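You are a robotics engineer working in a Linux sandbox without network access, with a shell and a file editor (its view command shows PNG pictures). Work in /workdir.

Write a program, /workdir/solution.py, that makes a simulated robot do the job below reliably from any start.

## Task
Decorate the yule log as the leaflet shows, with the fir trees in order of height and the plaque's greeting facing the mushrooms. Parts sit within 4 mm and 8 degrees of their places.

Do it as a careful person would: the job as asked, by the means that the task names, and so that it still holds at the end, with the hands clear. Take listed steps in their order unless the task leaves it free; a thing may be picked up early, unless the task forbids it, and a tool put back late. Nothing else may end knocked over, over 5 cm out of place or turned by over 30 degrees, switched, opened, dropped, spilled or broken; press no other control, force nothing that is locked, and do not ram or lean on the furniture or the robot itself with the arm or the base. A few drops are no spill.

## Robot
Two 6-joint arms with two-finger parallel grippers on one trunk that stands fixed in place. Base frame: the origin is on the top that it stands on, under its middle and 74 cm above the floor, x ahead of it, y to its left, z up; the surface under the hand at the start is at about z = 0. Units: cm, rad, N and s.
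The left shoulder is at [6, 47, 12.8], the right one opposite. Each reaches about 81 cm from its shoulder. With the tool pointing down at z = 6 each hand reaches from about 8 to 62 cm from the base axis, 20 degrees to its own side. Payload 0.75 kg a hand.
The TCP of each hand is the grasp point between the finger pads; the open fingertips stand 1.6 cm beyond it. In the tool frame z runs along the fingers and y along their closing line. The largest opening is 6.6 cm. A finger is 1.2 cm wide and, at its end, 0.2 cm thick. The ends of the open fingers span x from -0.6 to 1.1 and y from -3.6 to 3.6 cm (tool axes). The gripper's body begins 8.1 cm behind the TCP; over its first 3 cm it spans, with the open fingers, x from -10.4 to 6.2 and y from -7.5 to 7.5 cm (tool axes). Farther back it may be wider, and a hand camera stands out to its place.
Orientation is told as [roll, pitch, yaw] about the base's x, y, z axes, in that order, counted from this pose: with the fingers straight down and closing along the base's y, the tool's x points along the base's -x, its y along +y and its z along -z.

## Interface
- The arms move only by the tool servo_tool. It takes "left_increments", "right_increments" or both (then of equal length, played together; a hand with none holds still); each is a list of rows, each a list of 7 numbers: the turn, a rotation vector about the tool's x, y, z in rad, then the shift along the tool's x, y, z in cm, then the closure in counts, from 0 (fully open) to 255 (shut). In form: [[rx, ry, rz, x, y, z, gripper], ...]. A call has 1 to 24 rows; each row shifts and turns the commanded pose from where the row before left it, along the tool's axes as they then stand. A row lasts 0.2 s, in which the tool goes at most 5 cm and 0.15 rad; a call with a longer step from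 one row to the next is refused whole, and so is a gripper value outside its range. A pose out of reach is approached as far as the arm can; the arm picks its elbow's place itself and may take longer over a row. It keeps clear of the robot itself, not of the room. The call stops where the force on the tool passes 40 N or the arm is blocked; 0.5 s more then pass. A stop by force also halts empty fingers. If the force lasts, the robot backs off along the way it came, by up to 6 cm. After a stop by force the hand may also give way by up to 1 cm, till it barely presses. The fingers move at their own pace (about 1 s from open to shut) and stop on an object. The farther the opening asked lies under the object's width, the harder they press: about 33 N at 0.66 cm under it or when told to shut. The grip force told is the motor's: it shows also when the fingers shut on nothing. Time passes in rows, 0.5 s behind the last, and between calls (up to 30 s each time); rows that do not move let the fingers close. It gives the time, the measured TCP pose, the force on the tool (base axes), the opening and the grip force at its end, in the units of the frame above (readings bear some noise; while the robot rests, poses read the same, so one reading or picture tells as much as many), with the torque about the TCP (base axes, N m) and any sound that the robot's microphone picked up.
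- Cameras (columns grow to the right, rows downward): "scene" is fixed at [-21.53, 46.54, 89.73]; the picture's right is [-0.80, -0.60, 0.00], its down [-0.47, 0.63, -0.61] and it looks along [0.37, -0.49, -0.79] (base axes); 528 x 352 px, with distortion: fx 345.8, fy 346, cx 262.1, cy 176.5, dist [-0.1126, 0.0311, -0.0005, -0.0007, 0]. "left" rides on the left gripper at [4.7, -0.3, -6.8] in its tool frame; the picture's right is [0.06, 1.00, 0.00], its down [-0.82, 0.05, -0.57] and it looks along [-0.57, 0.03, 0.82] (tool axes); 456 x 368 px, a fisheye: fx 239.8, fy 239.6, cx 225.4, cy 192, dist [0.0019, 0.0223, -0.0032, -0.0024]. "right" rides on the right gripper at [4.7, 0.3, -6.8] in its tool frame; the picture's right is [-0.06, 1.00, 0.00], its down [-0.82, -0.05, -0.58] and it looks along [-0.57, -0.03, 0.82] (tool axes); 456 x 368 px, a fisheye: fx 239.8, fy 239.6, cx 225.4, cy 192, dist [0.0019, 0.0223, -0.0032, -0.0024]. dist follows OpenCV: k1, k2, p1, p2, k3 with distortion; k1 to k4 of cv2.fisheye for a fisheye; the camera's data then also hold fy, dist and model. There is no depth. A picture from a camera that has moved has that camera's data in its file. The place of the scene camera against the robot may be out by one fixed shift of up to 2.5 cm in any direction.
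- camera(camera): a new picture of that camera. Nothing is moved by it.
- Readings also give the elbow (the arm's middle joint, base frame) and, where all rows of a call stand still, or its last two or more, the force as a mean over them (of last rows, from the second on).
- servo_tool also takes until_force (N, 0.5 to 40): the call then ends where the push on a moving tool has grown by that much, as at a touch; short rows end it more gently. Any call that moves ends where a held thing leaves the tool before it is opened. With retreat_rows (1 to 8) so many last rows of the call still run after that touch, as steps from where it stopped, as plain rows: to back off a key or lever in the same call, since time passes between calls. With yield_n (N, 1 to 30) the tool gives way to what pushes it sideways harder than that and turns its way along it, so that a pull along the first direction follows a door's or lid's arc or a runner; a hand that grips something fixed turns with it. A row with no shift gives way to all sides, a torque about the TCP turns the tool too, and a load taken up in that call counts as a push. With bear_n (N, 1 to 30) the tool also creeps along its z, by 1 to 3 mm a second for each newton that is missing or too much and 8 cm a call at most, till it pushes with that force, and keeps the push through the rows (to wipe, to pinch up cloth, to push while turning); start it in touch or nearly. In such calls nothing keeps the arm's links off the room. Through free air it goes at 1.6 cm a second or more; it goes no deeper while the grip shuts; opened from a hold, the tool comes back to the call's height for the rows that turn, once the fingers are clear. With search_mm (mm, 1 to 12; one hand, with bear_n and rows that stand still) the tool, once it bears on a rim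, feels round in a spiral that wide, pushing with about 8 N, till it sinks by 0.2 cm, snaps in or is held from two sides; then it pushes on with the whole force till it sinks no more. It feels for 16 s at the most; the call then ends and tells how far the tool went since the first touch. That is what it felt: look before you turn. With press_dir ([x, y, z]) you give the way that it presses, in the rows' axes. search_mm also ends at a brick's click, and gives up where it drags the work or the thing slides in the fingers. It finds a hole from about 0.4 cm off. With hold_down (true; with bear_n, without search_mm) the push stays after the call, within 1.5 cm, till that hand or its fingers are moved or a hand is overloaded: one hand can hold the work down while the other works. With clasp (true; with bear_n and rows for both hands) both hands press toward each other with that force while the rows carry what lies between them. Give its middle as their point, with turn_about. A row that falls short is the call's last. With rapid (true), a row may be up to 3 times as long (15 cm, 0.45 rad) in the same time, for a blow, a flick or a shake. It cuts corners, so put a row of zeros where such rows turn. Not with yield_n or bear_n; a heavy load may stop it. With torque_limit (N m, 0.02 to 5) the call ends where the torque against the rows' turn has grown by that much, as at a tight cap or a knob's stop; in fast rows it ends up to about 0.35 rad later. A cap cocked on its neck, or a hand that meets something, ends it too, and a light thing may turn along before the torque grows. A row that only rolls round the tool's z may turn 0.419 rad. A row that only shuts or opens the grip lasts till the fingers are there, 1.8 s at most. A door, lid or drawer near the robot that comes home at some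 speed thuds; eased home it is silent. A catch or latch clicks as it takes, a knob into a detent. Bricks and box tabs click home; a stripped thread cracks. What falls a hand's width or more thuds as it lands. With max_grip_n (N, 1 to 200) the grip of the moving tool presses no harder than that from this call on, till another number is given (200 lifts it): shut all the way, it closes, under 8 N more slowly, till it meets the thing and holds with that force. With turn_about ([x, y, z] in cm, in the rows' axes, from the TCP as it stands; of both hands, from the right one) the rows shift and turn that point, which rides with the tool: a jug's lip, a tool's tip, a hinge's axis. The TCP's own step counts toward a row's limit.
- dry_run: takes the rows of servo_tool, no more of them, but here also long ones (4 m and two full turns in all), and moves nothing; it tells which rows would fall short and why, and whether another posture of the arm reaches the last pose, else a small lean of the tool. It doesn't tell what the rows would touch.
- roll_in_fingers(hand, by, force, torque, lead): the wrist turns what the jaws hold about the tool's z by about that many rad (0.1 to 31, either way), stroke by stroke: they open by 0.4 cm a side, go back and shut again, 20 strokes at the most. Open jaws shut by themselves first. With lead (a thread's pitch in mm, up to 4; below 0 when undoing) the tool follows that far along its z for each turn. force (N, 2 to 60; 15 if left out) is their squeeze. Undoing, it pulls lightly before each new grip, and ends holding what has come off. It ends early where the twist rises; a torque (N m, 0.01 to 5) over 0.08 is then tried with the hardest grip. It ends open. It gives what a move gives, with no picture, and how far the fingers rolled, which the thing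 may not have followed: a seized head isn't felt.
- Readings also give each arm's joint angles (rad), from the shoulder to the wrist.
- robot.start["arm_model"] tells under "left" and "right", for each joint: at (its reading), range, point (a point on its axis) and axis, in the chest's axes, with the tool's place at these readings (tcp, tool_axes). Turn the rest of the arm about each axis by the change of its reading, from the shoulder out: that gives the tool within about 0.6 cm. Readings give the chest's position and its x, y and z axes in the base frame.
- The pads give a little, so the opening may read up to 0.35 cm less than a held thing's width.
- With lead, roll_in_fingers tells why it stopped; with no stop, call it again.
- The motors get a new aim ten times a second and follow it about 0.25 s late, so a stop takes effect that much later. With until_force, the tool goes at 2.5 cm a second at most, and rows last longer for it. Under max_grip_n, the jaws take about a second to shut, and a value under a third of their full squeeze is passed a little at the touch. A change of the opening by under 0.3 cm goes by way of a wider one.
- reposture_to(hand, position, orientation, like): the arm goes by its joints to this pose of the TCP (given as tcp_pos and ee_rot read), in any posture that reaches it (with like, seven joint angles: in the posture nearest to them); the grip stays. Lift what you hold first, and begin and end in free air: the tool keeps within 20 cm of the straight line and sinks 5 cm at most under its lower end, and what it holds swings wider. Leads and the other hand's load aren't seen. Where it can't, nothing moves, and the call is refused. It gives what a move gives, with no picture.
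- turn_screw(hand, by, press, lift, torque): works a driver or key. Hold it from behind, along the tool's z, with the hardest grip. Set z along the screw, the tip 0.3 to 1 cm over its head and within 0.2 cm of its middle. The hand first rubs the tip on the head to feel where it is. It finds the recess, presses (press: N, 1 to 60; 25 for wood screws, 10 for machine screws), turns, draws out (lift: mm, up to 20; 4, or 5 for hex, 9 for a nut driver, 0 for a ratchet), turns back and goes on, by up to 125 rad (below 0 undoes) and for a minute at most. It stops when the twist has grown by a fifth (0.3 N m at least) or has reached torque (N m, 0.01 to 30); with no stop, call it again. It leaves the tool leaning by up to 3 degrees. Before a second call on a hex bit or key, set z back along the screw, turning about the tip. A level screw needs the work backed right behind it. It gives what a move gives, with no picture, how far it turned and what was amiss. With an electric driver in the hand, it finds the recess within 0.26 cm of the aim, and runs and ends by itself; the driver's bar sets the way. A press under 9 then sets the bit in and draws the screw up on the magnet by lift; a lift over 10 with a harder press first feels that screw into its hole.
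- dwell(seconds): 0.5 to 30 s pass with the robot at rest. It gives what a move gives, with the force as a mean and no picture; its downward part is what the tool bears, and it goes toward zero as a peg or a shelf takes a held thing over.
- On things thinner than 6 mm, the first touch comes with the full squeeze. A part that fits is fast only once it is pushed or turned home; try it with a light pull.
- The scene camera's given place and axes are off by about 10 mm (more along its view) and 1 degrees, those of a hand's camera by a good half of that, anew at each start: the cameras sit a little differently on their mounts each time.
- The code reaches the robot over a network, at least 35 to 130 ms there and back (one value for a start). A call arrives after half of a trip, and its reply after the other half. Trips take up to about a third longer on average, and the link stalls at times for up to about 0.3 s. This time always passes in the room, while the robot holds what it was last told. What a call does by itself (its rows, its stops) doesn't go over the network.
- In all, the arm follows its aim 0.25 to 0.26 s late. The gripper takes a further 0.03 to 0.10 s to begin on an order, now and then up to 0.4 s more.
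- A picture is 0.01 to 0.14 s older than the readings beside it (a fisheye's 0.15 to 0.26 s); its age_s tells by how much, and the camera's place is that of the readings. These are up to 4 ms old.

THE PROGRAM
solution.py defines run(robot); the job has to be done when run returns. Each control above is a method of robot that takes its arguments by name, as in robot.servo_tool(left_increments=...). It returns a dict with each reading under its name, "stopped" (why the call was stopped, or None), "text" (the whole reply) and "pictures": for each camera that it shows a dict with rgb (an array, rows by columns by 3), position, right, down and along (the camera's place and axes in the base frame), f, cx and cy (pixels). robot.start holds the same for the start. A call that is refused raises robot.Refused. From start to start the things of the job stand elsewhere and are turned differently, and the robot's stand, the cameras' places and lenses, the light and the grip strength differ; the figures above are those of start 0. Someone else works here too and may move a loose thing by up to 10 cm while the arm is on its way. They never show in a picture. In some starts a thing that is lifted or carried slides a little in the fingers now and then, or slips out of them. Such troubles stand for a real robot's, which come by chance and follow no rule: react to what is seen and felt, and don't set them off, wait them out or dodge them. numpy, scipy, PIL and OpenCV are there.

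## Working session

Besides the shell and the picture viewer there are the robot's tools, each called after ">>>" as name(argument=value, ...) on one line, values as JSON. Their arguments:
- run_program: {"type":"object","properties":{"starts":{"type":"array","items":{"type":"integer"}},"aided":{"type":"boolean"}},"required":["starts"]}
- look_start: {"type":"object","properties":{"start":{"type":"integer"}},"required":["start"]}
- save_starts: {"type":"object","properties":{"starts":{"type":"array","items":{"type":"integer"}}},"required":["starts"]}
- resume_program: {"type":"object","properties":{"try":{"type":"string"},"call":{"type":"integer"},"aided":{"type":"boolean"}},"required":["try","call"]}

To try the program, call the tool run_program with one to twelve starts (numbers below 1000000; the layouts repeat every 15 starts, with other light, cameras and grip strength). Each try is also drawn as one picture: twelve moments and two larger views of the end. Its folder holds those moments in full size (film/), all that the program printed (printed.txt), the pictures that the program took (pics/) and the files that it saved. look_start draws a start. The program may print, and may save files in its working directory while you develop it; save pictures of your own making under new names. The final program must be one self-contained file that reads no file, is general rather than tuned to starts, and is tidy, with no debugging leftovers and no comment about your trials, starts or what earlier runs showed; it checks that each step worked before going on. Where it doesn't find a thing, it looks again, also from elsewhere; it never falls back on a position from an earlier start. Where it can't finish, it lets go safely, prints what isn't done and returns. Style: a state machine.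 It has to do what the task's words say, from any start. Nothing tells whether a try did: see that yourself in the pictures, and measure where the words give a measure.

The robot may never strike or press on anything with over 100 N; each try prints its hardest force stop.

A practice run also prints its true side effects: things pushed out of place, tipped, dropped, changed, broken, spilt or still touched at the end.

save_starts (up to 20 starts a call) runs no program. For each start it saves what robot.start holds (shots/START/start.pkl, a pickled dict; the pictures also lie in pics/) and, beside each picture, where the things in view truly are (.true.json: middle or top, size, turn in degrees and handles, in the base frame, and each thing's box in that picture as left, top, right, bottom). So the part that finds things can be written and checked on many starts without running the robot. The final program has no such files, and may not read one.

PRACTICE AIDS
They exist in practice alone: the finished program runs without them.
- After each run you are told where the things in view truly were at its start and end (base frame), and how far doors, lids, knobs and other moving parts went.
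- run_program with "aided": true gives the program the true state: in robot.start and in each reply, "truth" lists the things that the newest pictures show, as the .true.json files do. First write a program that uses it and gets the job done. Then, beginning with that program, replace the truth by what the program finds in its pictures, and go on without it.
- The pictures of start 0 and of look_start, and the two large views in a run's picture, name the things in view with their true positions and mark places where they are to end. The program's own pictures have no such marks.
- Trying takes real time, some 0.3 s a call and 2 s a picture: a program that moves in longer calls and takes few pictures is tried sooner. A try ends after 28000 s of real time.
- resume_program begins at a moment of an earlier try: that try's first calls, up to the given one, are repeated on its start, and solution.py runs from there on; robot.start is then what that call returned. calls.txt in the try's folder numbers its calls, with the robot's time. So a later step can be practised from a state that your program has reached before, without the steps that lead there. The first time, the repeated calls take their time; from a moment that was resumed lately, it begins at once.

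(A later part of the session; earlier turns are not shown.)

```bash
cd /workdir; cat src/15_shapes.py src/40_planning.py
```

```text
# ---------------------------------------------------------------- shapes

class Solid:
    """A convex piece of a thing. Its colour names the layer of a picture in which its outline shows."""

    def __init__(self, corners, colour=None):
        self.corners, self.colour = np.array(corners, float), colour
        hull = ConvexHull(self.corners)
        self.planes = np.unique(hull.equations.round(5), axis=0)
        self.middle = (self.corners.min(axis=0) + self.corners.max(axis=0)) / 2
        self.radius = np.linalg.norm(self.corners - self.middle, axis=1).max()
        edges = [(*np.delete(hull.simplices[face], k), face, other)
                 for face, row in enumerate(hull.neighbors) for k, other in enumerate(row)
                 if face < other and hull.equations[face, :3] @ hull.equations[other, :3] < 0.99999]
        edges = np.array(edges)
        self.ends, self.sides = edges[:, :2], hull.equations[edges[:, 2:]]
        self.triangles = self.corners[hull.simplices]

    def distance(self, points):
        heights = self.planes[:, :3] @ np.atleast_2d(points).T + self.planes[:, 3:]
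        return heights.max(axis=0).reshape(np.shape(points)[:-1])

    def depth(self, eye, rays):
        """How far along each unit ray the solid is met; infinite where it is missed."""
        out = np.full(len(rays), np.inf)
        near = np.linalg.norm(np.cross(rays, self.middle - eye), axis=1) < self.radius
        if near.any():
            slope = rays[near] @ self.planes[:, :3].T + 1e-12
            reach = -(self.planes[:, :3] @ eye + self.planes[:, 3]) / slope
            enter = np.where(slope < 0, reach, 0).max(axis=1)
            leave = np.where(slope > 0, reach, np.inf).min(axis=1)
            out[near] = np.where(enter < leave, enter, np.inf)
        return out

    def outline(self, eye, spacing):
        """Points on the outline seen from the eye, that angle apart, with tangents and outward directions."""
        facing = self.sides[..., :3] @ eye + self.sides[..., 3] > 0
        chosen = np.flatnonzero(facing[:, 0] != facing[:, 1])
        a, b = self.corners[self.ends[chosen, 0]], self.corners[self.ends[chosen, 1]]
        spans = np.linalg.norm(unit(a - eye) - unit(b - eye), axis=1) + 1e-9
        marks = np.arange(spacing / 2, spans.sum(), spacing)
        k = np.searchsorted(np.cumsum(spans), marks)
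        share = ((np.cumsum(spans)[k] - marks) / spans[k])[:, None]
        weight = share * np.linalg.norm(a[k] - eye, axis=1, keepdims=True)
        share = weight / (weight + (1 - share) * np.linalg.norm(b[k] - eye, axis=1, keepdims=True))
        points = a[k] + share * (b[k] - a[k])
        return points, unit(b[k] - a[k]), points - self.middle


def box(x, y, z, colour=None):
    """Each of x, y and z is a (low, high) pair, or a half width."""
    return Solid(list(itertools.product(*[v if np.ndim(v) else (-v, v) for v in (x, y, z)])), colour)


def lathe(profile, colour=None, at=(0, 0), sides=32):
    """A round solid from (radius, height) pairs."""
    turn = np.arange(sides) * 2 * np.pi / sides
    return Solid([(at[0] + r * np.cos(a), at[1] + r * np.sin(a), z) for r, z in profile for a in turn], colour)


def line_marks(a, b, count, outward, colour):
    a, b = np.array(a, float), np.array(b, float)
    return [(a + (b - a) * (k + 0.5) / count, unit(b - a), outward, colour) for k in range(count)]


def circle_marks(centre, radius, count, sign, colour):
    turn = np.arange(count) * 2 * np.pi / count
    ways = np.c_[np.cos(turn), np.sin(turn), 0 * turn]
    return [(centre + radius * way, np.cross(UP, way), sign * way, colour) for way in ways]


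class Shape:
    """Solids as they look, marks (edges drawn on them) and the bulk that a hand keeps clear of."""

    def __init__(self, kind, solids, marks=(), bulk=None):
        self.kind, self.solids = kind, solids
        self.marks = [np.array(column) for column in zip(*marks)]
        self.bulk = solids if bulk is None else bulk
        corners = np.vstack([solid.corners for solid in solids])
        self.height = corners[:, 2].max()
        self.radius = np.abs(corners[:, 0]).max()
        self.colour = solids[0].colour
        self.centre = (corners.min(axis=0) + corners.max(axis=0)) / 2
        self.extent = np.linalg.norm(corners - self.centre, axis=1).max()

    def skin(self, spacing):
        """Points all over the bulk, about that far apart."""
        points = [solid.corners for solid in self.bulk]
        for triangle in np.concatenate([solid.triangles for solid in self.bulk]):
            count = int(2 * np.linalg.norm(np.ptp(triangle, axis=0)) / spacing) + 1
            shares = [(i, j, count - i - j) for i in range(count + 1) for j in range(count + 1 - i)]
            points.append(np.array(shares) @ triangle / count)
        points = np.vstack(points)
        return points[np.unique(np.round(points / spacing), axis=0, return_index=True)[1]]


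class Thing:
    def __init__(self, shape, at=None):
        self.shape, self.pose = shape, np.eye(4) if at is None else at

    @property
    def middle(self):
        return apply(self.pose, [0, 0, self.shape.height / 2])

    @property
    def stands(self):
        return lean_of(self.pose) < 0.01

    def distance(self, points):
        local = apply(inverse(self.pose), points)
        return np.min([solid.distance(local) for solid in self.shape.bulk], axis=0)


# The log's frame lies under the middle of its board, with the mushrooms' rings towards -x.
BOARD_TOP, LOG_TOP, LOG_X, LOG_END = 0.8, 7.6, 2.58, 12.52
HOLES_Y, SLOT_Y, GROOVE_Y = (9.33, 4.21, -0.31), -7.24, 12.87
RINGS, RING_TOP = ((-5.03, 8.515), (-5.335, 2.5), (-5.035, -8.52)), 1.36


def log_shape():
    bend = np.linspace(0, np.pi / 2, 9)
    section = [(side * (1.18 + 2.82 * np.cos(a)), LOG_TOP - 2.82 + 2.82 * np.sin(a)) for side in (-1, 1) for a in bend]
    section += [(-4.0, BOARD_TOP), (4.0, BOARD_TOP)]
    solids = [Solid([(x * (8 - bevel), y * (16 - bevel), z) for x in (-1, 1) for y in (-1, 1)
                     for bevel, z in ((0.1, 0), (0, 0.1), (0, 0.7), (0.1, BOARD_TOP))], "gold"),
              Solid([(LOG_X + x, y, z) for x, z in section for y in (-LOG_END, LOG_END)], "not gold")]
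    marks = []
    for side in (-1, 1):
        solids.append(box((LOG_X - 4.69, LOG_X + 4.69), sorted((side * 13.21, side * 13.9)), (BOARD_TOP, 2.04), "not gold"))
        solids += [box(sorted((LOG_X + way * 4.1, LOG_X + way * 4.69)), sorted((side * 12.17, side * 13.21)),
                       (BOARD_TOP, 2.04), "not gold") for way in (-1, 1)]
        for x, way in ((0.685, side), (0.364, -side)):
            marks += line_marks((LOG_X + side * x, SLOT_Y - 3, LOG_TOP), (LOG_X + side * x, SLOT_Y + 3, LOG_TOP),
                                10, (way, 0, 0), "white")
        marks += [mark for way in (-1, 1) for mark in 2 * line_marks(
            (LOG_X + way * 0.4, SLOT_Y + side * 3.19, LOG_TOP), (LOG_X + way * 0.66, SLOT_Y + side * 3.19, LOG_TOP),
            1, (0, side, 0), "white")]
    for y in HOLES_Y:
        marks += circle_marks((LOG_X, y, LOG_TOP), 0.835, 20, 1, "white")
        marks += circle_marks((LOG_X, y, LOG_TOP), 0.455, 10, -1, "white")
    bulk = solids + [lathe([(1.55, BOARD_TOP), (1.55, RING_TOP)], at=at, sides=12) for at in RINGS]
    for (x, y), begin in itertools.product(RINGS, np.arange(16) * np.pi / 8):
        solids.append(Solid([(x + r * np.cos(begin + k * np.pi / 16), y + r * np.sin(begin + k * np.pi / 16), z)
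                             for r, k in ((1.145, 0), (1.145, 2), (1.547, 0), (1.547, 1), (1.547, 2))
                             for z in (BOARD_TOP, RING_TOP)], "not gold"))
    return Shape("log", solids, marks, bulk)


def flat_shape(kind, half, half_thickness, height, colour):
    """A hand sees it edge on, so its corners are marked: they tell how it lies between the fingers."""
    marks = [mark for side in (-1, 1) for z, way, layer in ((0, -1, colour), (height, 1, "any"))
             for mark in line_marks((side * half, -half_thickness / 2, z), (side * half, half_thickness / 2, z),
                                    12, (side, 0, way), layer)]
    return Shape(kind, [box(half, half_thickness, (0, height), colour)], marks)


def tree_shape(tiers):
    radii, levels = 0.435 + 0.327 * np.arange(tiers)[::-1], PEG + 0.93 * np.arange(tiers + 1)
    solids = [lathe([(r - 0.11, low), (r - 0.03, low + 0.03), (r, low + 0.11), (r, high - 0.11), (r - 0.03, high - 0.03),
                     (r - 0.11, high)], "green") for r, low, high in zip(radii, levels, levels[1:])]
    solids.append(lathe([(0.15, 0), (0.33, 0.35), (0.33, PEG)], "peg", sides=16))
    return Shape("tree", solids, bulk=[lathe([(radii[0], PEG), (radii[0], levels[1]), (0.44, levels[-1])], sides=12),
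                                       solids[-1]])


PEG = 2.73
LOG = log_shape()
PLATE = flat_shape("plate", 4.0, 0.3, 8.0, "brown")
PLAQUE = flat_shape("plaque", 3.05, 0.25, 4.2, "ivory")
TREES = [tree_shape(tiers) for tiers in (6, 5, 4)]
STEM = Shape("stem", [lathe([(0.93, 0), (1.04, 0.15), (1.04, 1.63), (0.51, 2.54)], "cream"),
                      lathe([(0.51, 2.54), (0.51, 3.13), (0.42, 3.28)], "cream", sides=16)])
CAP = Shape("cap", [lathe([(1.67, 0), (1.7, 0.1), (1.7, 0.88), (1.44, 1.41), (0.8, 1.8)], "red")])
RACK_PITCH, RACK_FLOOR, BLOCK_PITCH = 5.5, 0.6, 6.6
RACK = Shape("rack", [box(4.5, 8.0, (0, RACK_FLOOR), "pale")]
             + [box(4.0, (k * RACK_PITCH - 0.85, k * RACK_PITCH + 0.85), (RACK_FLOOR, 1.8), "pale") for k in (-1, 0, 1)])
BLOCK = Shape("block", [box(3.0, 9.5, (0, 3.0), "wood")])
LEAFLET = Shape("leaflet", [Solid([(x + back, y, z) for x, z in ((0, 0), (7.7, 29)) for back in (0, 0.5) for y in (-21, 21)]),
                            box((0, 13.6), 21, (0, 0.4))],
                line_marks((0, -20.5, 0), (0, 20.5, 0), 40, (-1, 0, 0), "pale")
                + [mark for side in (-1, 1) for a, b in (((0.1, 0.4), (2.15, 8)), ((0.5, 0.2), (13, 0.2)))
                   for mark in line_marks((a[0], 21 * side, a[1]), (b[0], 21 * side, b[1]), 14, (0, side, 0), "pale")])
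MAST_POLE = apply(pose((0.7, 0, 6), (0, np.radians(-17), 0)), lathe([(2.0, 0), (2.0, 60)], sides=12).corners)
MAST = Shape("mast", [lathe([(4.9, 0), (4.9, 4.4)], "any"), box(3.4, 3.4, (4.4, 6.3)), box(2.8, 2.8, (6.3, 11.5)),
                      Solid(MAST_POLE)])
ARM_BASE = Shape("arm base", [lathe([(r, 0), (r, top)], sides=16) for r, top in ((11.0, 2), (7.0, 17))])
WALL = Shape("wall", [box((43.8, 50), 70, (0, 70))])

# A finger in the tool's frame, y counted outward from its pad: the wedge, then the root.
FINGER_TIP = np.array([0.32, 0.0, 1.6])
FINGER_WAIST = [(1.8, 0.3, -3), (1.8, 2.35, -3), (-2.0, 0.4, -3), (-2.0, 2.5, -3)]
FINGER_PIECES = [FINGER_WAIST + list(itertools.product((-0.18, 0.82), (0, 0.2), (1.62,))),
                 FINGER_WAIST + [(2.7, 0.5, -4), (2.7, 2.9, -4), (-3.0, 0.6, -4.5), (-3.0, 2.9, -4.5),
                                 (2.2, 0.5, -6.3), (2.2, 3, -6.3), (-2.6, 0.6, -7), (-2.6, 3, -7)]]
FINGERS = {side: Shape("finger", [Solid(np.multiply(piece, (1, side, 1))) for piece in FINGER_PIECES])
           for side in (-1, 1)}
PALM = Shape("palm", [box((-3.0, 2.6), 7.8, (-9.6, -6.9)), box(3.7, 3.5, (-13.5, -8.3)),
                      lathe([(4.3, -22.5), (4.3, -13)], sides=12), box((-11.9, -3.5), 2.6, (-13.6, -9)),
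                      box((2.5, 6.3), 1.2, (-8.9, -6.7))])


def fingers_of(tool, gap):
    return [Thing(shape, tool @ pose((0, side * gap / 2, 0))) for side, shape in FINGERS.items()]


def finger_edges(gap):
    """The sharp edges of the open fingers, by which a camera's place on the hand is found."""
    marks = []
    for side in (-1, 1):
        def at(x, y, z):
            return x, side * (gap / 2 + y), z
        marks += line_marks(at(0.833, 0.237, 1.414), at(1.430, 1.569, -1.591), 16, (1, side, 0), "dark")
        marks += line_marks(at(-0.280, 0.017, 1.295), at(-2.388, 0.605, -4.512), 24, (0, -side, 0), "dark")
        marks += line_marks(at(0.666, 0.013, 1.605), at(-0.034, 0.013, 1.601), 6, (0, -side, 0), "dark")
    return Shape("finger edges", [box(0.01, 0.01, 0.01)], marks)


# ---------------------------------------------------------------- keeping clear

LINK = Shape("link", [lathe([(3.2, -2), (3.2, 32)], sides=8)])
PALM_SKIN, LINK_SKIN = PALM.skin(1.4), LINK.skin(3.0)
FINGER_SKIN = FINGERS[1].skin(0.8)
# The robot refuses to bring a hand, as its joints read, near the mast or into this zone around its own base.
BASE_ZONE = Shape("base zone", [lathe([(12.15, 0), (12.15, 9.3)], sides=8)])
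TRAVEL_ROOM, LEAST_ROOM, AMPLE_ROOM = 1.8, 0.3, 1.4
REST = (18, 34, 26, -60, -5)


def link_pose(a, b):
    axis = np.cross(UP, b - a)
    return pose(a, unit(axis) * np.arctan2(np.linalg.norm(axis), (b - a)[2]))


def body_of(chain, q, gap):
    """An arm as things that the other arm keeps clear of."""
    tool, _, joints = chain.frames(q + chain.errors(q))
    return [*fingers_of(tool, gap), Thing(PALM, tool), Thing(LINK, link_pose(joints[2], joints[4]))]


class Planner:
    """Postures and routes for one arm, with a given opening and load, among obstacles."""

    def __init__(self, chain, obstacles, gap, load=None):
        self.chain, self.obstacles = chain, obstacles
        fingers = FINGER_SKIN + (0, gap / 2, 0)
        cargo = np.zeros((0, 3)) if load is None else apply(load.pose, load.shape.skin(0.8))
        self.hand = np.vstack([fingers, fingers * (1, -1, 1), PALM_SKIN])
        self.points = np.vstack([cargo, self.hand])
        self.zones = [(Thing(BASE_ZONE, flat_pose(*chain.points[0, :2], np.pi / 8)), 0.0), (Thing(MAST), 0.9)]
        self.allowance = np.r_[np.interp(self.points[:, 2], (-16, -7, 0, 1.6), (2.0, 1.3, 0.45, 0.25)),
                               np.full(len(LINK_SKIN), 2.5)]

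    def room(self, q, allowance):
        """For the robot's own rule, the table and each obstacle: its distance from the arm, in allowances."""
        tool, _, joints = self.chain.frames(q + self.chain.errors(q))
        points = np.vstack([apply(tool, self.points), apply(link_pose(joints[2], joints[4]), LINK_SKIN)])
        allowance = np.broadcast_to(allowance, len(points))
        read = apply(self.chain.read_pose(q), self.hand)
        apart = min(zone.distance(read).min() - margin for zone, margin in self.zones)
        out = [LEAST_ROOM + (0.02 + 0.7 * apart if apart > 0 else max(0.02 + 0.05 * apart, 0) + min(apart + 0.4, 0)),
               (points[:, 2] / allowance).min()]
        for thing in self.obstacles:
            away = points - apply(thing.pose, thing.shape.centre)
            near = np.einsum("ij,ij->i", away, away) < (thing.shape.extent + 3.5) ** 2
            out.append((thing.distance(points[near]) / allowance[near]).min() if near.any() else AMPLE_ROOM)
        return np.minimum(out, AMPLE_ROOM)

    def stance(self, tool, *more):
        """What it costs to work at a pose and go on from there to more; infinite if it can't be done."""
        q = self.chain.posture(tool) if tool[2, 2] < -0.25 else None
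        if q is None:
            return np.inf
        rooms, strain = [], 0.0
        for T in (tool, *more):
            q = self.chain.solve_true(T, q)
            if q is None or not self.chain.allows(q, 0.12) or q[2] < 0.45:
                return np.inf
            rooms.append(self.room(q, self.allowance))
            if rooms[-1].min() < LEAST_ROOM:
                return np.inf
            stretch = 2 * max(0.9 - q[2], 0) ** 2 + (max(0.72 - q[2], 0) / 0.07) ** 2
            strain = max(strain, stretch + max(0.7 - q[4], 0) + 0.02 * q[5] ** 2 + 0.1 * q[3] ** 2)
        least = np.min(rooms, axis=0)
        return strain + (np.square(AMPLE_ROOM - least) / np.minimum(1.5 * least, 1)).sum()

    def waypoints(self, start, end):
        ends = [self.chain.true_pose(q) for q in (start, end)]
        shifts = [rise * UP for rise in (2.5, 5, 8, 12, 17)] + [(x, y, 2.5) for x, y in ((-5, 0), (-3, 5), (-3, -5), (4, 0))]
        found = [self.chain.solve_true(shifted(T, shift), q) for T, q in zip(ends, (start, end)) for shift in shifts]
        rest = self.chain.viewpoint(*REST)
        found.append(self.chain.posture(rest))
        for T in (*ends, self.chain.true_pose((start + end) / 2), rest):
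            for place in itertools.product((13, 19), self.chain.side * np.array([6, 16, 26]), (17, 24)):
                found.append(self.chain.posture(shifted(T, place - T[:3, 3])))
        return [q for q in found if q is not None and self.chain.allows(q)]

    def route(self, start, end, step):
        """Joint readings, about step apart at the hand, of a short way that keeps clear; None if there is none."""
        nodes = np.array([start, end, *self.waypoints(start, end)])
        places = np.array([self.chain.true_pose(q)[:3, 3] for q in nodes])
        lengths = np.maximum(np.linalg.norm(places[:, None] - places, axis=2), 14 * np.abs(nodes[:, None] - nodes).max(axis=2))
        costs = lengths + 4 + 0.1 * (places[:, 2:] + places[:, 2])
        tight = np.array([self.room(q, TRAVEL_ROOM) for q in (start, end)])

        def between(a, b, spacing):
            return np.linspace(nodes[a], nodes[b], int(lengths[a, b] / spacing) + 2)[1:]

        def is_clear(q):
            off = np.linalg.norm(places[:2] - self.chain.true_pose(q)[:3, 3], axis=1, keepdims=True)
            return np.all(self.room(q, TRAVEL_ROOM) >= np.minimum((tight - 0.15 + 0.06 * off).min(axis=0), 1.0))

        checked = set()
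        while True:
            total, before = dijkstra(costs, indices=0, return_predecessors=True)
            if np.isinf(total[1]):
                return None
            legs, node = [], 1
            while node:
                legs.insert(0, (before[node], node))
                node = before[node]
            for a, b in legs:
                if (a, b) not in checked and not all(is_clear(q) for q in between(a, b, 1.5)):
                    costs[a, b] = costs[b, a] = np.inf
                    break
                checked.add((a, b))
            else:
                return [q for a, b in legs for q in (*between(a, b, step), nodes[b])]


# ---------------------------------------------------------------- grips and seats

CONTACT = np.array([0.32, 0.0, 1.15])
ROUND, TWO_WAYS, ONE_WAY = np.radians(np.arange(0, 360, 10)), (0.0, np.pi), (0.0,)
HOLE_DEPTH, SLOT_DEPTH, SOCKET_DEPTH = 2.38, 1.2, 0.72
LEAD, HOVER, LOOK_HEIGHT = 0.95, 1.6, 4.5


def grip(point, tilt, heading=0):
    """The tool's pose in a part's frame, with the pads closing on that point."""
    return tool_pose(point, heading, tilt) @ pose(-CONTACT)


def grips(point, tilts, heading=0, cost=0.0, best=25):
    """Grips with their costs; best is the tilt at which the camera has the best view of the held part."""
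    return [(cost + ((tilt - best) / 35) ** 2, grip(point, tilt, heading)) for tilt in tilts]


def round_grips(above, tilts, best=25):
    """Grips on a round part that keep the fingertips above that height."""
    return [option for tilt, angle in zip(tilts, np.radians(tilts))
            for option in grips((0, 0, above + 0.47 * np.cos(angle) + 0.5 * abs(np.sin(angle))), [tilt], best=best)]


class Kind:
    """How a shape is handled: its grips, the turns that change nothing, its width between the pads,
    how deep it goes into its seat and, if it is flat, half its length."""

    def __init__(self, grips, turns, width, depth, half=0.0, spare=2.2):
        self.grips, self.width, self.depth, self.half = grips, width, depth, half
        self.turns = [flat_pose(0, 0, turn) for turn in turns]
        self.open_gap, self.loose_gap = min(width + spare, FULL_GAP), width + 1.0

    def entering(self, grip, inward=0.3, lean=1.0):
        """How the part stands against its seat as it enters: a flat one leads with the corner that the camera sees."""
        if not self.half:
            return np.eye(4)
        near = np.sign(apply(grip, (4.5, 0, -7))[0])
        corner = np.array([near * self.half, 0, 0])
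        return pose(corner - (near * inward, 0, 0), (0, near * lean * LEAD / self.half / 2, 0)) @ pose(-corner)


TILTS, FINE_TILTS = (-15, -5, 5, 15, 25, 35), (-25, -15, -5, 1, 5, 9, 15, 25, 35)
KINDS = {PLATE: Kind(grips((-2.9, 0, 7.15), range(5, 56, 10)) + grips((2.9, 0, 7.15), (-25, -15), cost=1.0),
                     TWO_WAYS, 0.6, 1.24, 4.0),
         PLAQUE: Kind(grips((-0.6, 0, 2.6), TILTS) + grips((0.6, 0, 2.6), TILTS, 180), ONE_WAY, 0.5, SLOT_DEPTH, 3.05),
         STEM: Kind(round_grips(0.8, FINE_TILTS), ROUND, 2.08, RING_TOP - BOARD_TOP),
         CAP: Kind(round_grips(0.15, FINE_TILTS), ROUND, 3.4, SOCKET_DEPTH),
         **{tree: Kind(round_grips(2.62, (5, 15, 25, 33, 40), best=45), ROUND, 2 * tree.radius, HOLE_DEPTH)
            for tree in TREES}}
# A round part that lies is taken at a slant, so that the hand can tilt it upright.
LYING = {STEM: Kind([*grips((0, 0, 1.2), (-46, -53, -60, 55, 62), cost=-1.0, best=0),
                     *grips((0.25, 0, 1.2), (-70, -90, -110), best=0), *grips((-0.25, 0, 1.2), (80, 100), best=0)],
                    ROUND, 2.08, RING_TOP - BOARD_TOP, spare=1.1),
         **{tree: Kind(grips((0, 0, 3.3), (-52, -56, -60, -80, -100, -120, -135, 66, 70, 90, 110, 130), cost=-2.0, best=0),
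                       ROUND, 2 * tree.radius, HOLE_DEPTH, spare=1.1) for tree in TREES}}
LYING_LEAN, SELF_RIGHTING = {STEM: np.pi / 2, **{tree: 1.91 for tree in TREES}}, 0.3
DRAWN_BACK = pose((0, 0, -LOOK_HEIGHT))


def kind_of(part):
    return LYING[part.shape] if lean_of(part.pose) > 0.6 and part.shape in LYING else KINDS[part.shape]


def resting(shape, lean):
    """The pose of a round shape that touches the table with its axis leaning by that much."""
    turned = pose(turn=(0, lean, 0))
    lowest = min(apply(turned, solid.corners)[:, 2].min() for solid in shape.solids)
    return shifted(turned, (-np.sin(lean) * shape.height / 2, 0, -lowest))


def alike(part):
    """The poses that all describe the part as it rests, as far as a grip may start from them."""
    if part.shape is PLATE and not part.stands:
        return [T for T in part.pose @ SQUARE if abs(T[2, 0]) < 0.35 and T[2, 2] > -0.1]
    return [T for T in part.pose @ KINDS[part.shape].turns if abs(T[2, 1]) < 0.45]


def raised(plate):
    """A leaning plate's pose after it has been tipped up about its lower edge far enough to be gripped."""
    lean = np.arctan2(abs(plate[2, 1]), plate[2, 2])
    return plate @ pose(turn=(np.sign(plate[2, 1]) * (np.clip(lean - 0.44, 0, 0.78) - lean), 0, 0))


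def way_to(part, at, grip):
    """The tool's poses on its way to a part: for two looks, with the fingers around it, and with it in their grip.

    A leaning plate is pinched by its upper edge and then tipped up until it lies flush between the pads.
    """
    around = closing = at @ grip
    if part.stands:
        return [shifted(closing, LOOK_HEIGHT * UP), shifted(closing, 1.5 * UP), around, closing]
    if part.shape is PLATE:
        edge, closing = (0, -0.3 * np.sign(at[2, 1]), PLATE.height), raised(at) @ grip
        aside = 0.8 * np.sign(at[2, 1]) * raised(at)[:3, 1]
        around = shifted(closing, apply(at, edge) - apply(raised(at), edge) + aside)
    return [around @ DRAWN_BACK, around @ pose((0, 0, -2.2)), around, closing]


class Seat:
    """The place of one part, in the frame of its anchor, and the side from which the part comes down to it."""

    def __init__(self, name, shape, anchor, local, aside=(0, 0, 0)):
        self.name, self.shape, self.anchor, self.local = name, shape, anchor, local
        self.aside, self.part = np.array(aside, float), None

    @property
    def pose(self):
        return self.anchor.pose @ self.local


def leaflet_steps(log):
    """The seats, grouped by the leaflet's steps and in their order."""
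    sides = ("left", "middle", "right")
    return [[Seat(f"{name} end plate", PLATE, log, flat_pose(LOG_X, side * GROOVE_Y, 0, BOARD_TOP), (0, 0.9 * side, 0))
             for name, side in (("left", 1), ("right", -1))],
            *([Seat(f"{name} fir tree", tree, log, flat_pose(LOG_X, y, 0, LOG_TOP - HOLE_DEPTH))]
              for name, tree, y in zip(("tall", "medium", "small"), TREES, HOLES_Y)),
            [Seat("plaque", PLAQUE, log, flat_pose(LOG_X, SLOT_Y, -np.pi / 2, LOG_TOP - SLOT_DEPTH))],
            [Seat(f"{name} stem", STEM, log, flat_pose(*at, 0, BOARD_TOP)) for name, at in zip(sides, RINGS)],
            [Seat(f"{name} cap", CAP, log, flat_pose(*at, 0, BOARD_TOP + STEM.height - SOCKET_DEPTH))
             for name, at in zip(sides, RINGS)]]
```

```bash
cd /workdir; cat src/35_finding.py src/37_fallen.py src/28_colour.py
```

```text
# ---------------------------------------------------------------- finding things

TABLE_AREA = np.array([[-4.5, -56.0], [44.0, 56.0]])
IN_HOLDER = (0.4, 0.25, 0.1, 0.004, 0.004, 0.02)


def on_table(points):
    return np.all((points[..., :2] > TABLE_AREA[0]) & (points[..., :2] < TABLE_AREA[1]), axis=-1)


def upright(T, height=0.0):
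    return flat_pose(T[0, 3], T[1, 3], yaw_of(T), height)


def search_log(picture, others=()):
    """The log's pose from one picture, with nothing known of its place."""
    gold = [points for points in blobs(picture, "gold", BOARD_TOP) if len(points) > 250 and on_table(points).all()]
    if not gold:
        return None
    guess = Thing(LOG, flat_pose(*np.median(np.vstack(gold[:2]), axis=0)[:2] + (3, 0)))
    guess.pose, _ = slid([picture], guess, 12, 0.8, np.radians(np.arange(-24, 25, 4)), others)
    return refit_log(picture, guess.pose, 1.5, others)


def refit_log(picture, near, reach, others=()):
    """The log's fit with all six freedoms, as seen by a camera that may be some degrees out."""
    guess = Thing(LOG, near)
    guess.pose, _ = slid([picture], guess, reach, 0.3, np.radians(np.arange(-8, 9, 2)), others)
    fit = Fit(picture, guess, (2, 2, 1.5, 0.06, 0.06, 0.06), (10, 8, 6, 4, 3, 2, 2), others)
    return fit if fit.holds(80, 0.6) else None


def calibrate(sightings):
    """Finds the arms' joint offsets and sags, and the log's pose, from (picture, fit) pairs of the log."""
    chains = list({picture.eye.name: picture.eye.chain for picture, _ in sightings}.values())
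    unexplained = np.diag(np.square([0.07, 0.07, 0.07, 0.003, 0.003, 0.003]))
    views = []
    for picture, fit in sightings:
        doubt = np.linalg.inv(fit.information + np.eye(6)) + unexplained
        views.append((picture, fit.from_camera, np.linalg.cholesky(np.linalg.inv(doubt)).T))
    spread = np.tile([0.035] * 6 + [0.015] * 3, len(chains))

    def misses(v):
        out = [v[3:] / spread]
        for picture, seen, weight in views:
            k = 3 + 9 * chains.index(picture.eye.chain)
            tool = picture.eye.chain.true_pose(picture.q, v[k:k + 9])
            out.append(weight @ to_twist(inverse(tool @ picture.eye.mount @ seen) @ flat_pose(*v[:3])))
        return np.concatenate(out)

    first = sightings[0][1].pose
    best = least_squares(misses, np.r_[first[0, 3], first[1, 3], yaw_of(first), 0 * spread], loss="soft_l1", f_scale=2.0)
    for k, chain in enumerate(chains):
        chain.calibration = best.x[3 + 9 * k:12 + 9 * k]
    return flat_pose(*best.x[:3])


def sight_log(pictures):
    """(picture, fit) pairs for those pictures of one camera that show the log; each one improves the calibration."""
    first = next(((picture, fit) for picture in pictures if (fit := search_log(picture))), None)
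    sightings = [first] if first else []
    for picture in pictures:
        if sightings and picture is not first[0]:
            near = calibrate(sightings)
            picture.refresh()
            if fit := refit_log(picture, near, 3.0):
                sightings.append((picture, fit))
    return sightings


def refit(picture, thing, others, reach=0.0, spread=ON_TABLE, turns=(0.0,)):
    """The fit of a thing that rests about where it is thought to be."""
    near = slid([picture], thing, reach, 0.25, turns, others)[0] if reach else thing.pose
    return Fit(picture, Thing(thing.shape, near), spread, (6, 4, 3, 2), others)


def find_leaflet(pictures, log):
    """The leaflet stands behind the log; its foot and sides are searched for there."""
    guess = Thing(LEAFLET, log.pose @ pose((14, 0, 0)))
    for reach, step, turns in ((14, 1.0, np.arange(-12, 13, 3)), (4, 0.5, (-2, 0, 2)), (0.8, 0.2, (-1, 0, 1))):
        guess.pose, score = slid(pictures, guess, reach, step, np.radians(turns), [log])
    return guess if score > 0.12 else None


def find_mast(pictures):
    """The calibrated frame may be shifted a little against the robot's own, so the mast is found by its foot."""
    mast = Thing(MAST)
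    pictures = [picture for picture in pictures if picture.sees(np.array([[4.0, 0, 4.4]]))[0]]
    for reaches in ((12, 8, 5, 3, 2), (6, 4, 3, 2)):
        fits = [Fit(picture, mast, (1.5, 0.5, 0.05, 0.002, 0.002, 0.002), reaches) for picture in pictures]
        if places := [fit.pose[:2, 3] for fit in fits if fit.holds(10, 0.7)]:
            mast.pose = flat_pose(*np.median(places, axis=0))
    return mast.pose


def free_of(point, things, margin=0.0):
    return bool(on_table(point)) and all(thing.distance(point) > margin for thing in things)


def find_holder(pictures, shape, others):
    """The rack or the block, by its colour and outline; it may be turned end for end."""
    best = None
    for picture in pictures:
        for points in blobs(picture, shape.colour, shape.height)[:6]:
            points = points[on_table(points)][::3]
            for other in others:
                points = points[other.distance(points) > 0.5]
            if len(points) < 150:
                continue
            centre, sides, angle = cv2.minAreaRect(points[:, :2].astype(np.float32))
            if not (12 < max(sides) < 25 and 4.5 < min(sides) < 14):
                continue
            guess = Thing(shape, flat_pose(*centre, np.radians(angle + 90 * (sides[0] > sides[1]))))
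            guess.pose, _ = slid([picture], guess, 2.4, 0.4, np.radians([-8, -4, 0, 4, 8]), others)
            fit = refit(picture, guess, others)
            if fit.holds(40, 0.45) and (best is None or fit.matched * fit.share > best.matched * best.share):
                best = fit
    return None if best is None else Thing(shape, upright(best.pose))


def find_in_holder(pictures, holder, shapes, pitch, floor, others):
    """Which of the shapes stands in which of a holder's three places, and just where."""
    places = [holder.pose @ pose((0, k * pitch, floor)) for k in (-1, 0, 1)]
    near = sorted(pictures, key=lambda p: -p.sees(np.array([T[:3, 3] for T in places]), others).sum()
                  + np.linalg.norm(p.pose[:3, 3] - holder.middle) / 100)[:3]

    def fits_of(order):
        things = [Thing(shape, T) for shape, T in zip(order, places) if shape]
        return [[refit(p, thing, [holder, *others, *(t for t in things if t is not thing)], spread=IN_HOLDER) for p in near]
                for thing in things]

    best = max(map(fits_of, set(itertools.permutations([*shapes, None, None, None][:3]))),
               key=lambda fits: sum(2 * fit.matched - fit.expected for views in fits for fit in views))
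    fits = [max(views, key=lambda fit: fit.matched * fit.share) for views in best
            if sum(fit.matched - 0.6 * fit.expected for fit in views) > 4]
    return [Thing(fit.shape, upright(fit.pose, floor)) for fit in fits]


def find_standing(pictures, shape, others):
    """All things of a round shape that stand on the table."""
    fits = []
    for picture in pictures:
        for points in blobs(picture, shape.colour, shape.height / 2):
            middle = np.median(points, axis=0)
            size = np.percentile(np.linalg.norm(points - middle, axis=1), 90)
            if not (0.5 * shape.radius < size < 2.2 * shape.radius and free_of(middle, others, 0.5)
                    and np.linalg.norm(middle - picture.pose[:3, 3]) < 50 and picture.sees(middle[None], others)[0]):
                continue
            fit = refit(picture, Thing(shape, flat_pose(*middle[:2])), others, reach=0.75)
            if fit.holds(10, 0.7) and free_of(fit.pose[:3, 3] + 0.4 * UP, others, 0.3):
                fits.append(fit)
    found = []
    for fit in sorted(fits, key=lambda f: -f.matched * f.share):
        if all(np.linalg.norm(fit.pose[:2, 3] - thing.pose[:2, 3]) > 1.8 * shape.radius for thing in found):
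            found.append(Thing(shape, upright(fit.pose)))
    return found


def lettering(picture, plaque, side, others):
    """The area of one face of the plaque in the picture, and how much dark writing shows on it."""
    fit = refit(picture, plaque, others, 1.25)
    plaque = Thing(PLAQUE, fit.pose)
    face = apply(plaque.pose, [(x, side * 0.26, z) for x in np.linspace(-2.2, 2.2, 40) for z in np.linspace(1.7, 3.5, 16)])
    if not (fit.holds() and picture.sees(face[::13], [plaque, *others]).all()):
        return 0.0, 0.0
    pixels = picture.project(face)
    light = sample(picture.rgb[..., 1], pixels[None])[0].reshape(40, 16)
    return cv2.contourArea(cv2.convexHull(pixels.astype(np.float32))), float(np.std(light / np.median(light, axis=0)))


def greeting_side(pictures, plaque, others):
    """Towards which of its own y directions the plaque's greeting faces (-1 or 1), or None if that doesn't show."""
    writing = {}
    for side in (-1, 1):
        area, contrast = max((lettering(picture, plaque, side, others) for picture in pictures
                              if side * apply(inverse(plaque.pose), picture.pose[:3, 3])[1] > 1), default=(0, 0))
        if area > 300:
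            writing[side] = contrast
    if len(writing) == 1:
        writing[-next(iter(writing))] = 0.065
    if not writing or max(writing.values()) < 1.3 * min(writing.values()):
        return None
    return max(writing, key=writing.get)


# ---------------------------------------------------------------- finding what has fallen

LOOKS_LIKE = {"brown": ("not gold", "wood"), "red": ("not gold",), "cream": ("pale", "ivory", "peg"), "ivory": ("cream",)}
AT_REST, LYING_IN_VIEW = (0.3, 0.3, 0.3, 0.08, 0.08, 0.08), (0.4, 0.4, 0.2, 0.04, 0.04, 0.06)
SQUARE = [pose((0, 0, 4), (0, k * np.pi / 2, 0)) @ flat_pose(0, 0, turn, -4) for k in range(4) for turn in (0, np.pi)]


class Evidence:
    """What every second pixel of a picture says of a part's being there: from -1 to 1, and 0 where it can't tell."""

    def __init__(self, picture, shape, others):
        self.picture = picture
        pixels = np.stack(np.meshgrid(*(np.arange(0, side, 2) for side in picture.size)), axis=-1)
        depth, owner, colour = (values.reshape(pixels.shape[:2]) for values in
                                picture.first_met(pixels.reshape(-1, 2), [*picture.fingers, *others]))
        alike = np.any([colour == other for other in (None, "any", shape.colour, *LOOKS_LIKE.get(shape.colour, ()))], axis=0)
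        beyond = ~picture.shows(pixels) | ((owner < 0) & ~on_table(picture.on_level(pixels, 0)))
        near = np.ones((3, 3), np.uint8)
        self.depth = cv2.erode(depth, near)
        self.says = 2 * cv2.morphologyEx(picture.layer(shape.colour)[::2, ::2], cv2.MORPH_CLOSE, near) - 1
        self.says[(cv2.dilate(np.uint8(alike & (owner >= 0)), near) > 0) & (self.says > 0) | beyond] = 0

    def patches(self):
        """The place of each near patch of the part's colour that is more than a thin fringe."""
        mask = np.uint8(self.says > 0)
        count, labels, _, middles = cv2.connectedComponentsWithStats(mask)
        inward = cv2.distanceTransform(mask, cv2.DIST_L2, 3)
        points = self.picture.on_level(2 * middles, 1.5)
        distances = np.linalg.norm(points - self.picture.pose[:3, 3], axis=1)
        return [points[k] for k in range(1, count) if distances[k] < 45
                and (2 * inward[labels == k].max() - 1) * distances[k] / self.picture.focal[0] > 0.55]

    def scores(self, corners):
        """For each set of corners, the sum of the evidence within their outline."""
        distance = np.linalg.norm(corners.mean(axis=(0, 1)) - self.picture.pose[:3, 3])
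        says = np.where(self.depth < distance, np.maximum(self.says, 0), self.says)
        out = []
        for pixels in np.round(8 * self.picture.project(corners)).astype(np.int32):
            mask = cv2.fillConvexPoly(np.zeros(says.shape, np.uint8), cv2.convexHull(pixels), 1, shift=4)
            out.append(cv2.mean(says, mask)[0] * cv2.countNonZero(mask))
        return np.array(out) * distance ** 2


def stray_patches(pictures, shape, others):
    """Where the pictures show a part's colour that no known thing accounts for; first where they agree best."""
    evidence = [Evidence(picture, shape, others) for picture in pictures]
    core = 0.6 * np.array(list(itertools.product((-1, 1), repeat=3)))
    return sorted((point for view in evidence for point in view.patches()),
                  key=lambda point: -sum(view.scores((point + core)[None])[0] for view in evidence))


def best_outline(pictures, shape, point, others, seed=0):
    """The pose near a point, turned in any way, whose outlines take in most of the part's colour."""
    evidence = [Evidence(picture, shape, others) for picture in pictures]
    corners = np.vstack([solid.corners for solid in shape.solids if solid.colour == shape.colour])
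    corners = corners[ConvexHull(corners).vertices]
    corners = corners[::1 + len(corners) // 70]
    middle = (corners.min(axis=0) + corners.max(axis=0)) / 2

    def loss(v):
        turns = Rotation.from_euler("ZXY", v[3:].T).as_matrix()
        points = np.einsum("kij,nj->kni", turns, corners - middle) + v[:3].T[:, None]
        return 1e5 * np.maximum(-points[..., 2].min(axis=1), 0) - sum(view.scores(points) for view in evidence)

    reach = 1.0 + shape.extent
    bounds = [*(point[:2, None] + (-reach, reach)), (0.2, 9), (-np.pi, np.pi), (-np.pi / 2, np.pi / 2), (-np.pi, np.pi)]
    best = differential_evolution(loss, bounds, popsize=14, maxiter=70, tol=1e-3, seed=seed, polish=False,
                                  vectorized=True, updating="deferred").x
    return pose(best[:3], Rotation.from_euler("ZXY", best[3:]).as_rotvec()) @ pose(-middle)


def plainly(shape, T):
    """Of the poses that look the same, the one with the part's top up and, if it is round, its y axis level."""
    if shape is PLATE:
        T = max(T @ SQUARE, key=lambda turned: turned[2, 2])
    elif shape is not PLAQUE:
        T = T @ flat_pose(0, 0, np.arctan2(T[2, 1], T[2, 0]))
    return upright(T, T[2, 3]) if lean_of(T) < 0.14 else T


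def find_fallen(pictures, shape, point, others):
    """The part that rests near a point in whatever way, if it touches something and most pictures show it; else None."""
    best = (0.0, None)
    for seed in range(3):
        part = Thing(shape, best_outline(pictures, shape, point, others, seed))
        pivot, doubt = pose(part.middle), variances(AT_REST)
        for picture in pictures:
            fit = fit_either(picture, part, others, pivot, doubt, doubt)
            if fit.confirmed(0.6):
                part.pose, doubt = fit.pose, fit.doubt + variances(IN_PLACE)
        fits = [fit_either(picture, part, others, pivot, IN_PLACE, IN_PLACE) for picture in pictures]
        skin = apply(part.pose, shape.skin(0.8))
        room = min(skin[:, 2].min(), *(other.distance(skin).min() for other in others))
        if abs(room) < 0.7 and 2 * sum(fit.confirmed(0.7) for fit in fits) > len(fits):
            best = max(best, (sum(fit.cover() * fit.expected for fit in fits), part), key=lambda option: option[0])
    return best[1] and Thing(shape, plainly(shape, best[1].pose))


# ---------------------------------------------------------------- colours

TABLE_GREY = 100.0


def ramp(values, low, high):
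    return np.clip((values - low) / (high - low), 0, 1)


def colour_layer(rgb, colour):
    """For each pixel of a balanced picture, from 0 to 1, how much it has that colour."""
    red, green, blue = np.log(rgb + 8).transpose(2, 0, 1)
    warm, yellow, light = red - green, green - blue, rgb.mean(axis=2) / TABLE_GREY
    if colour in ("gold", "not gold"):
        gold = ramp(yellow - warm + 0.3 * ramp(light, 1.4, 1.9), 0.1, 0.45) * ramp(yellow, 0.04, 0.1)
        return gold if colour == "gold" else 1 - gold * ramp(green, 2.7, 4.9)
    return {
        "any": lambda: 0 * light,
        "dark": lambda: ramp(rgb.max(axis=2) / TABLE_GREY, 0.8, 0.45),
        "white": lambda: ramp(rgb[..., 1] / TABLE_GREY, 0.4, 1.6),
        "peg": lambda: ramp(rgb[..., 1] / TABLE_GREY, 0.35, 0.8),
        "green": lambda: ramp(-warm, 0.08, 0.35),
        "red": lambda: ramp(warm - 0.5 * yellow, 0.15, 0.55) * ramp(rgb[..., 0] / TABLE_GREY, 0.2, 0.45),
        "pale": lambda: ramp(yellow, 0.03, 0.07) * ramp(yellow, 0.45, 0.3) * ramp(warm, 0.24, 0.16) * ramp(light, 0.5, 0.8),
        "cream": lambda: ramp(yellow, 0.04, 0.11) * ramp(yellow, 0.45, 0.3) * ramp(warm, 0.24, 0.16) * ramp(light, 0.15, 0.3),
        "ivory": lambda: ramp(yellow, 0.12, 0.2) * ramp(yellow, 0.5, 0.35) * ramp(warm, 0.26, 0.18) * ramp(light, 0.45, 0.75),
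        "brown": lambda: ramp(warm, 0.12, 0.26) * ramp(yellow - warm, 0.5, 0.3) * ramp(warm - yellow, 0.5, 0.3),
        "wood": lambda: ramp(warm, 0.1, 0.2) * ramp(warm, 0.45, 0.33) * ramp(yellow, 0.2, 0.32) * ramp(yellow, 0.7, 0.55),
    }[colour]()
```

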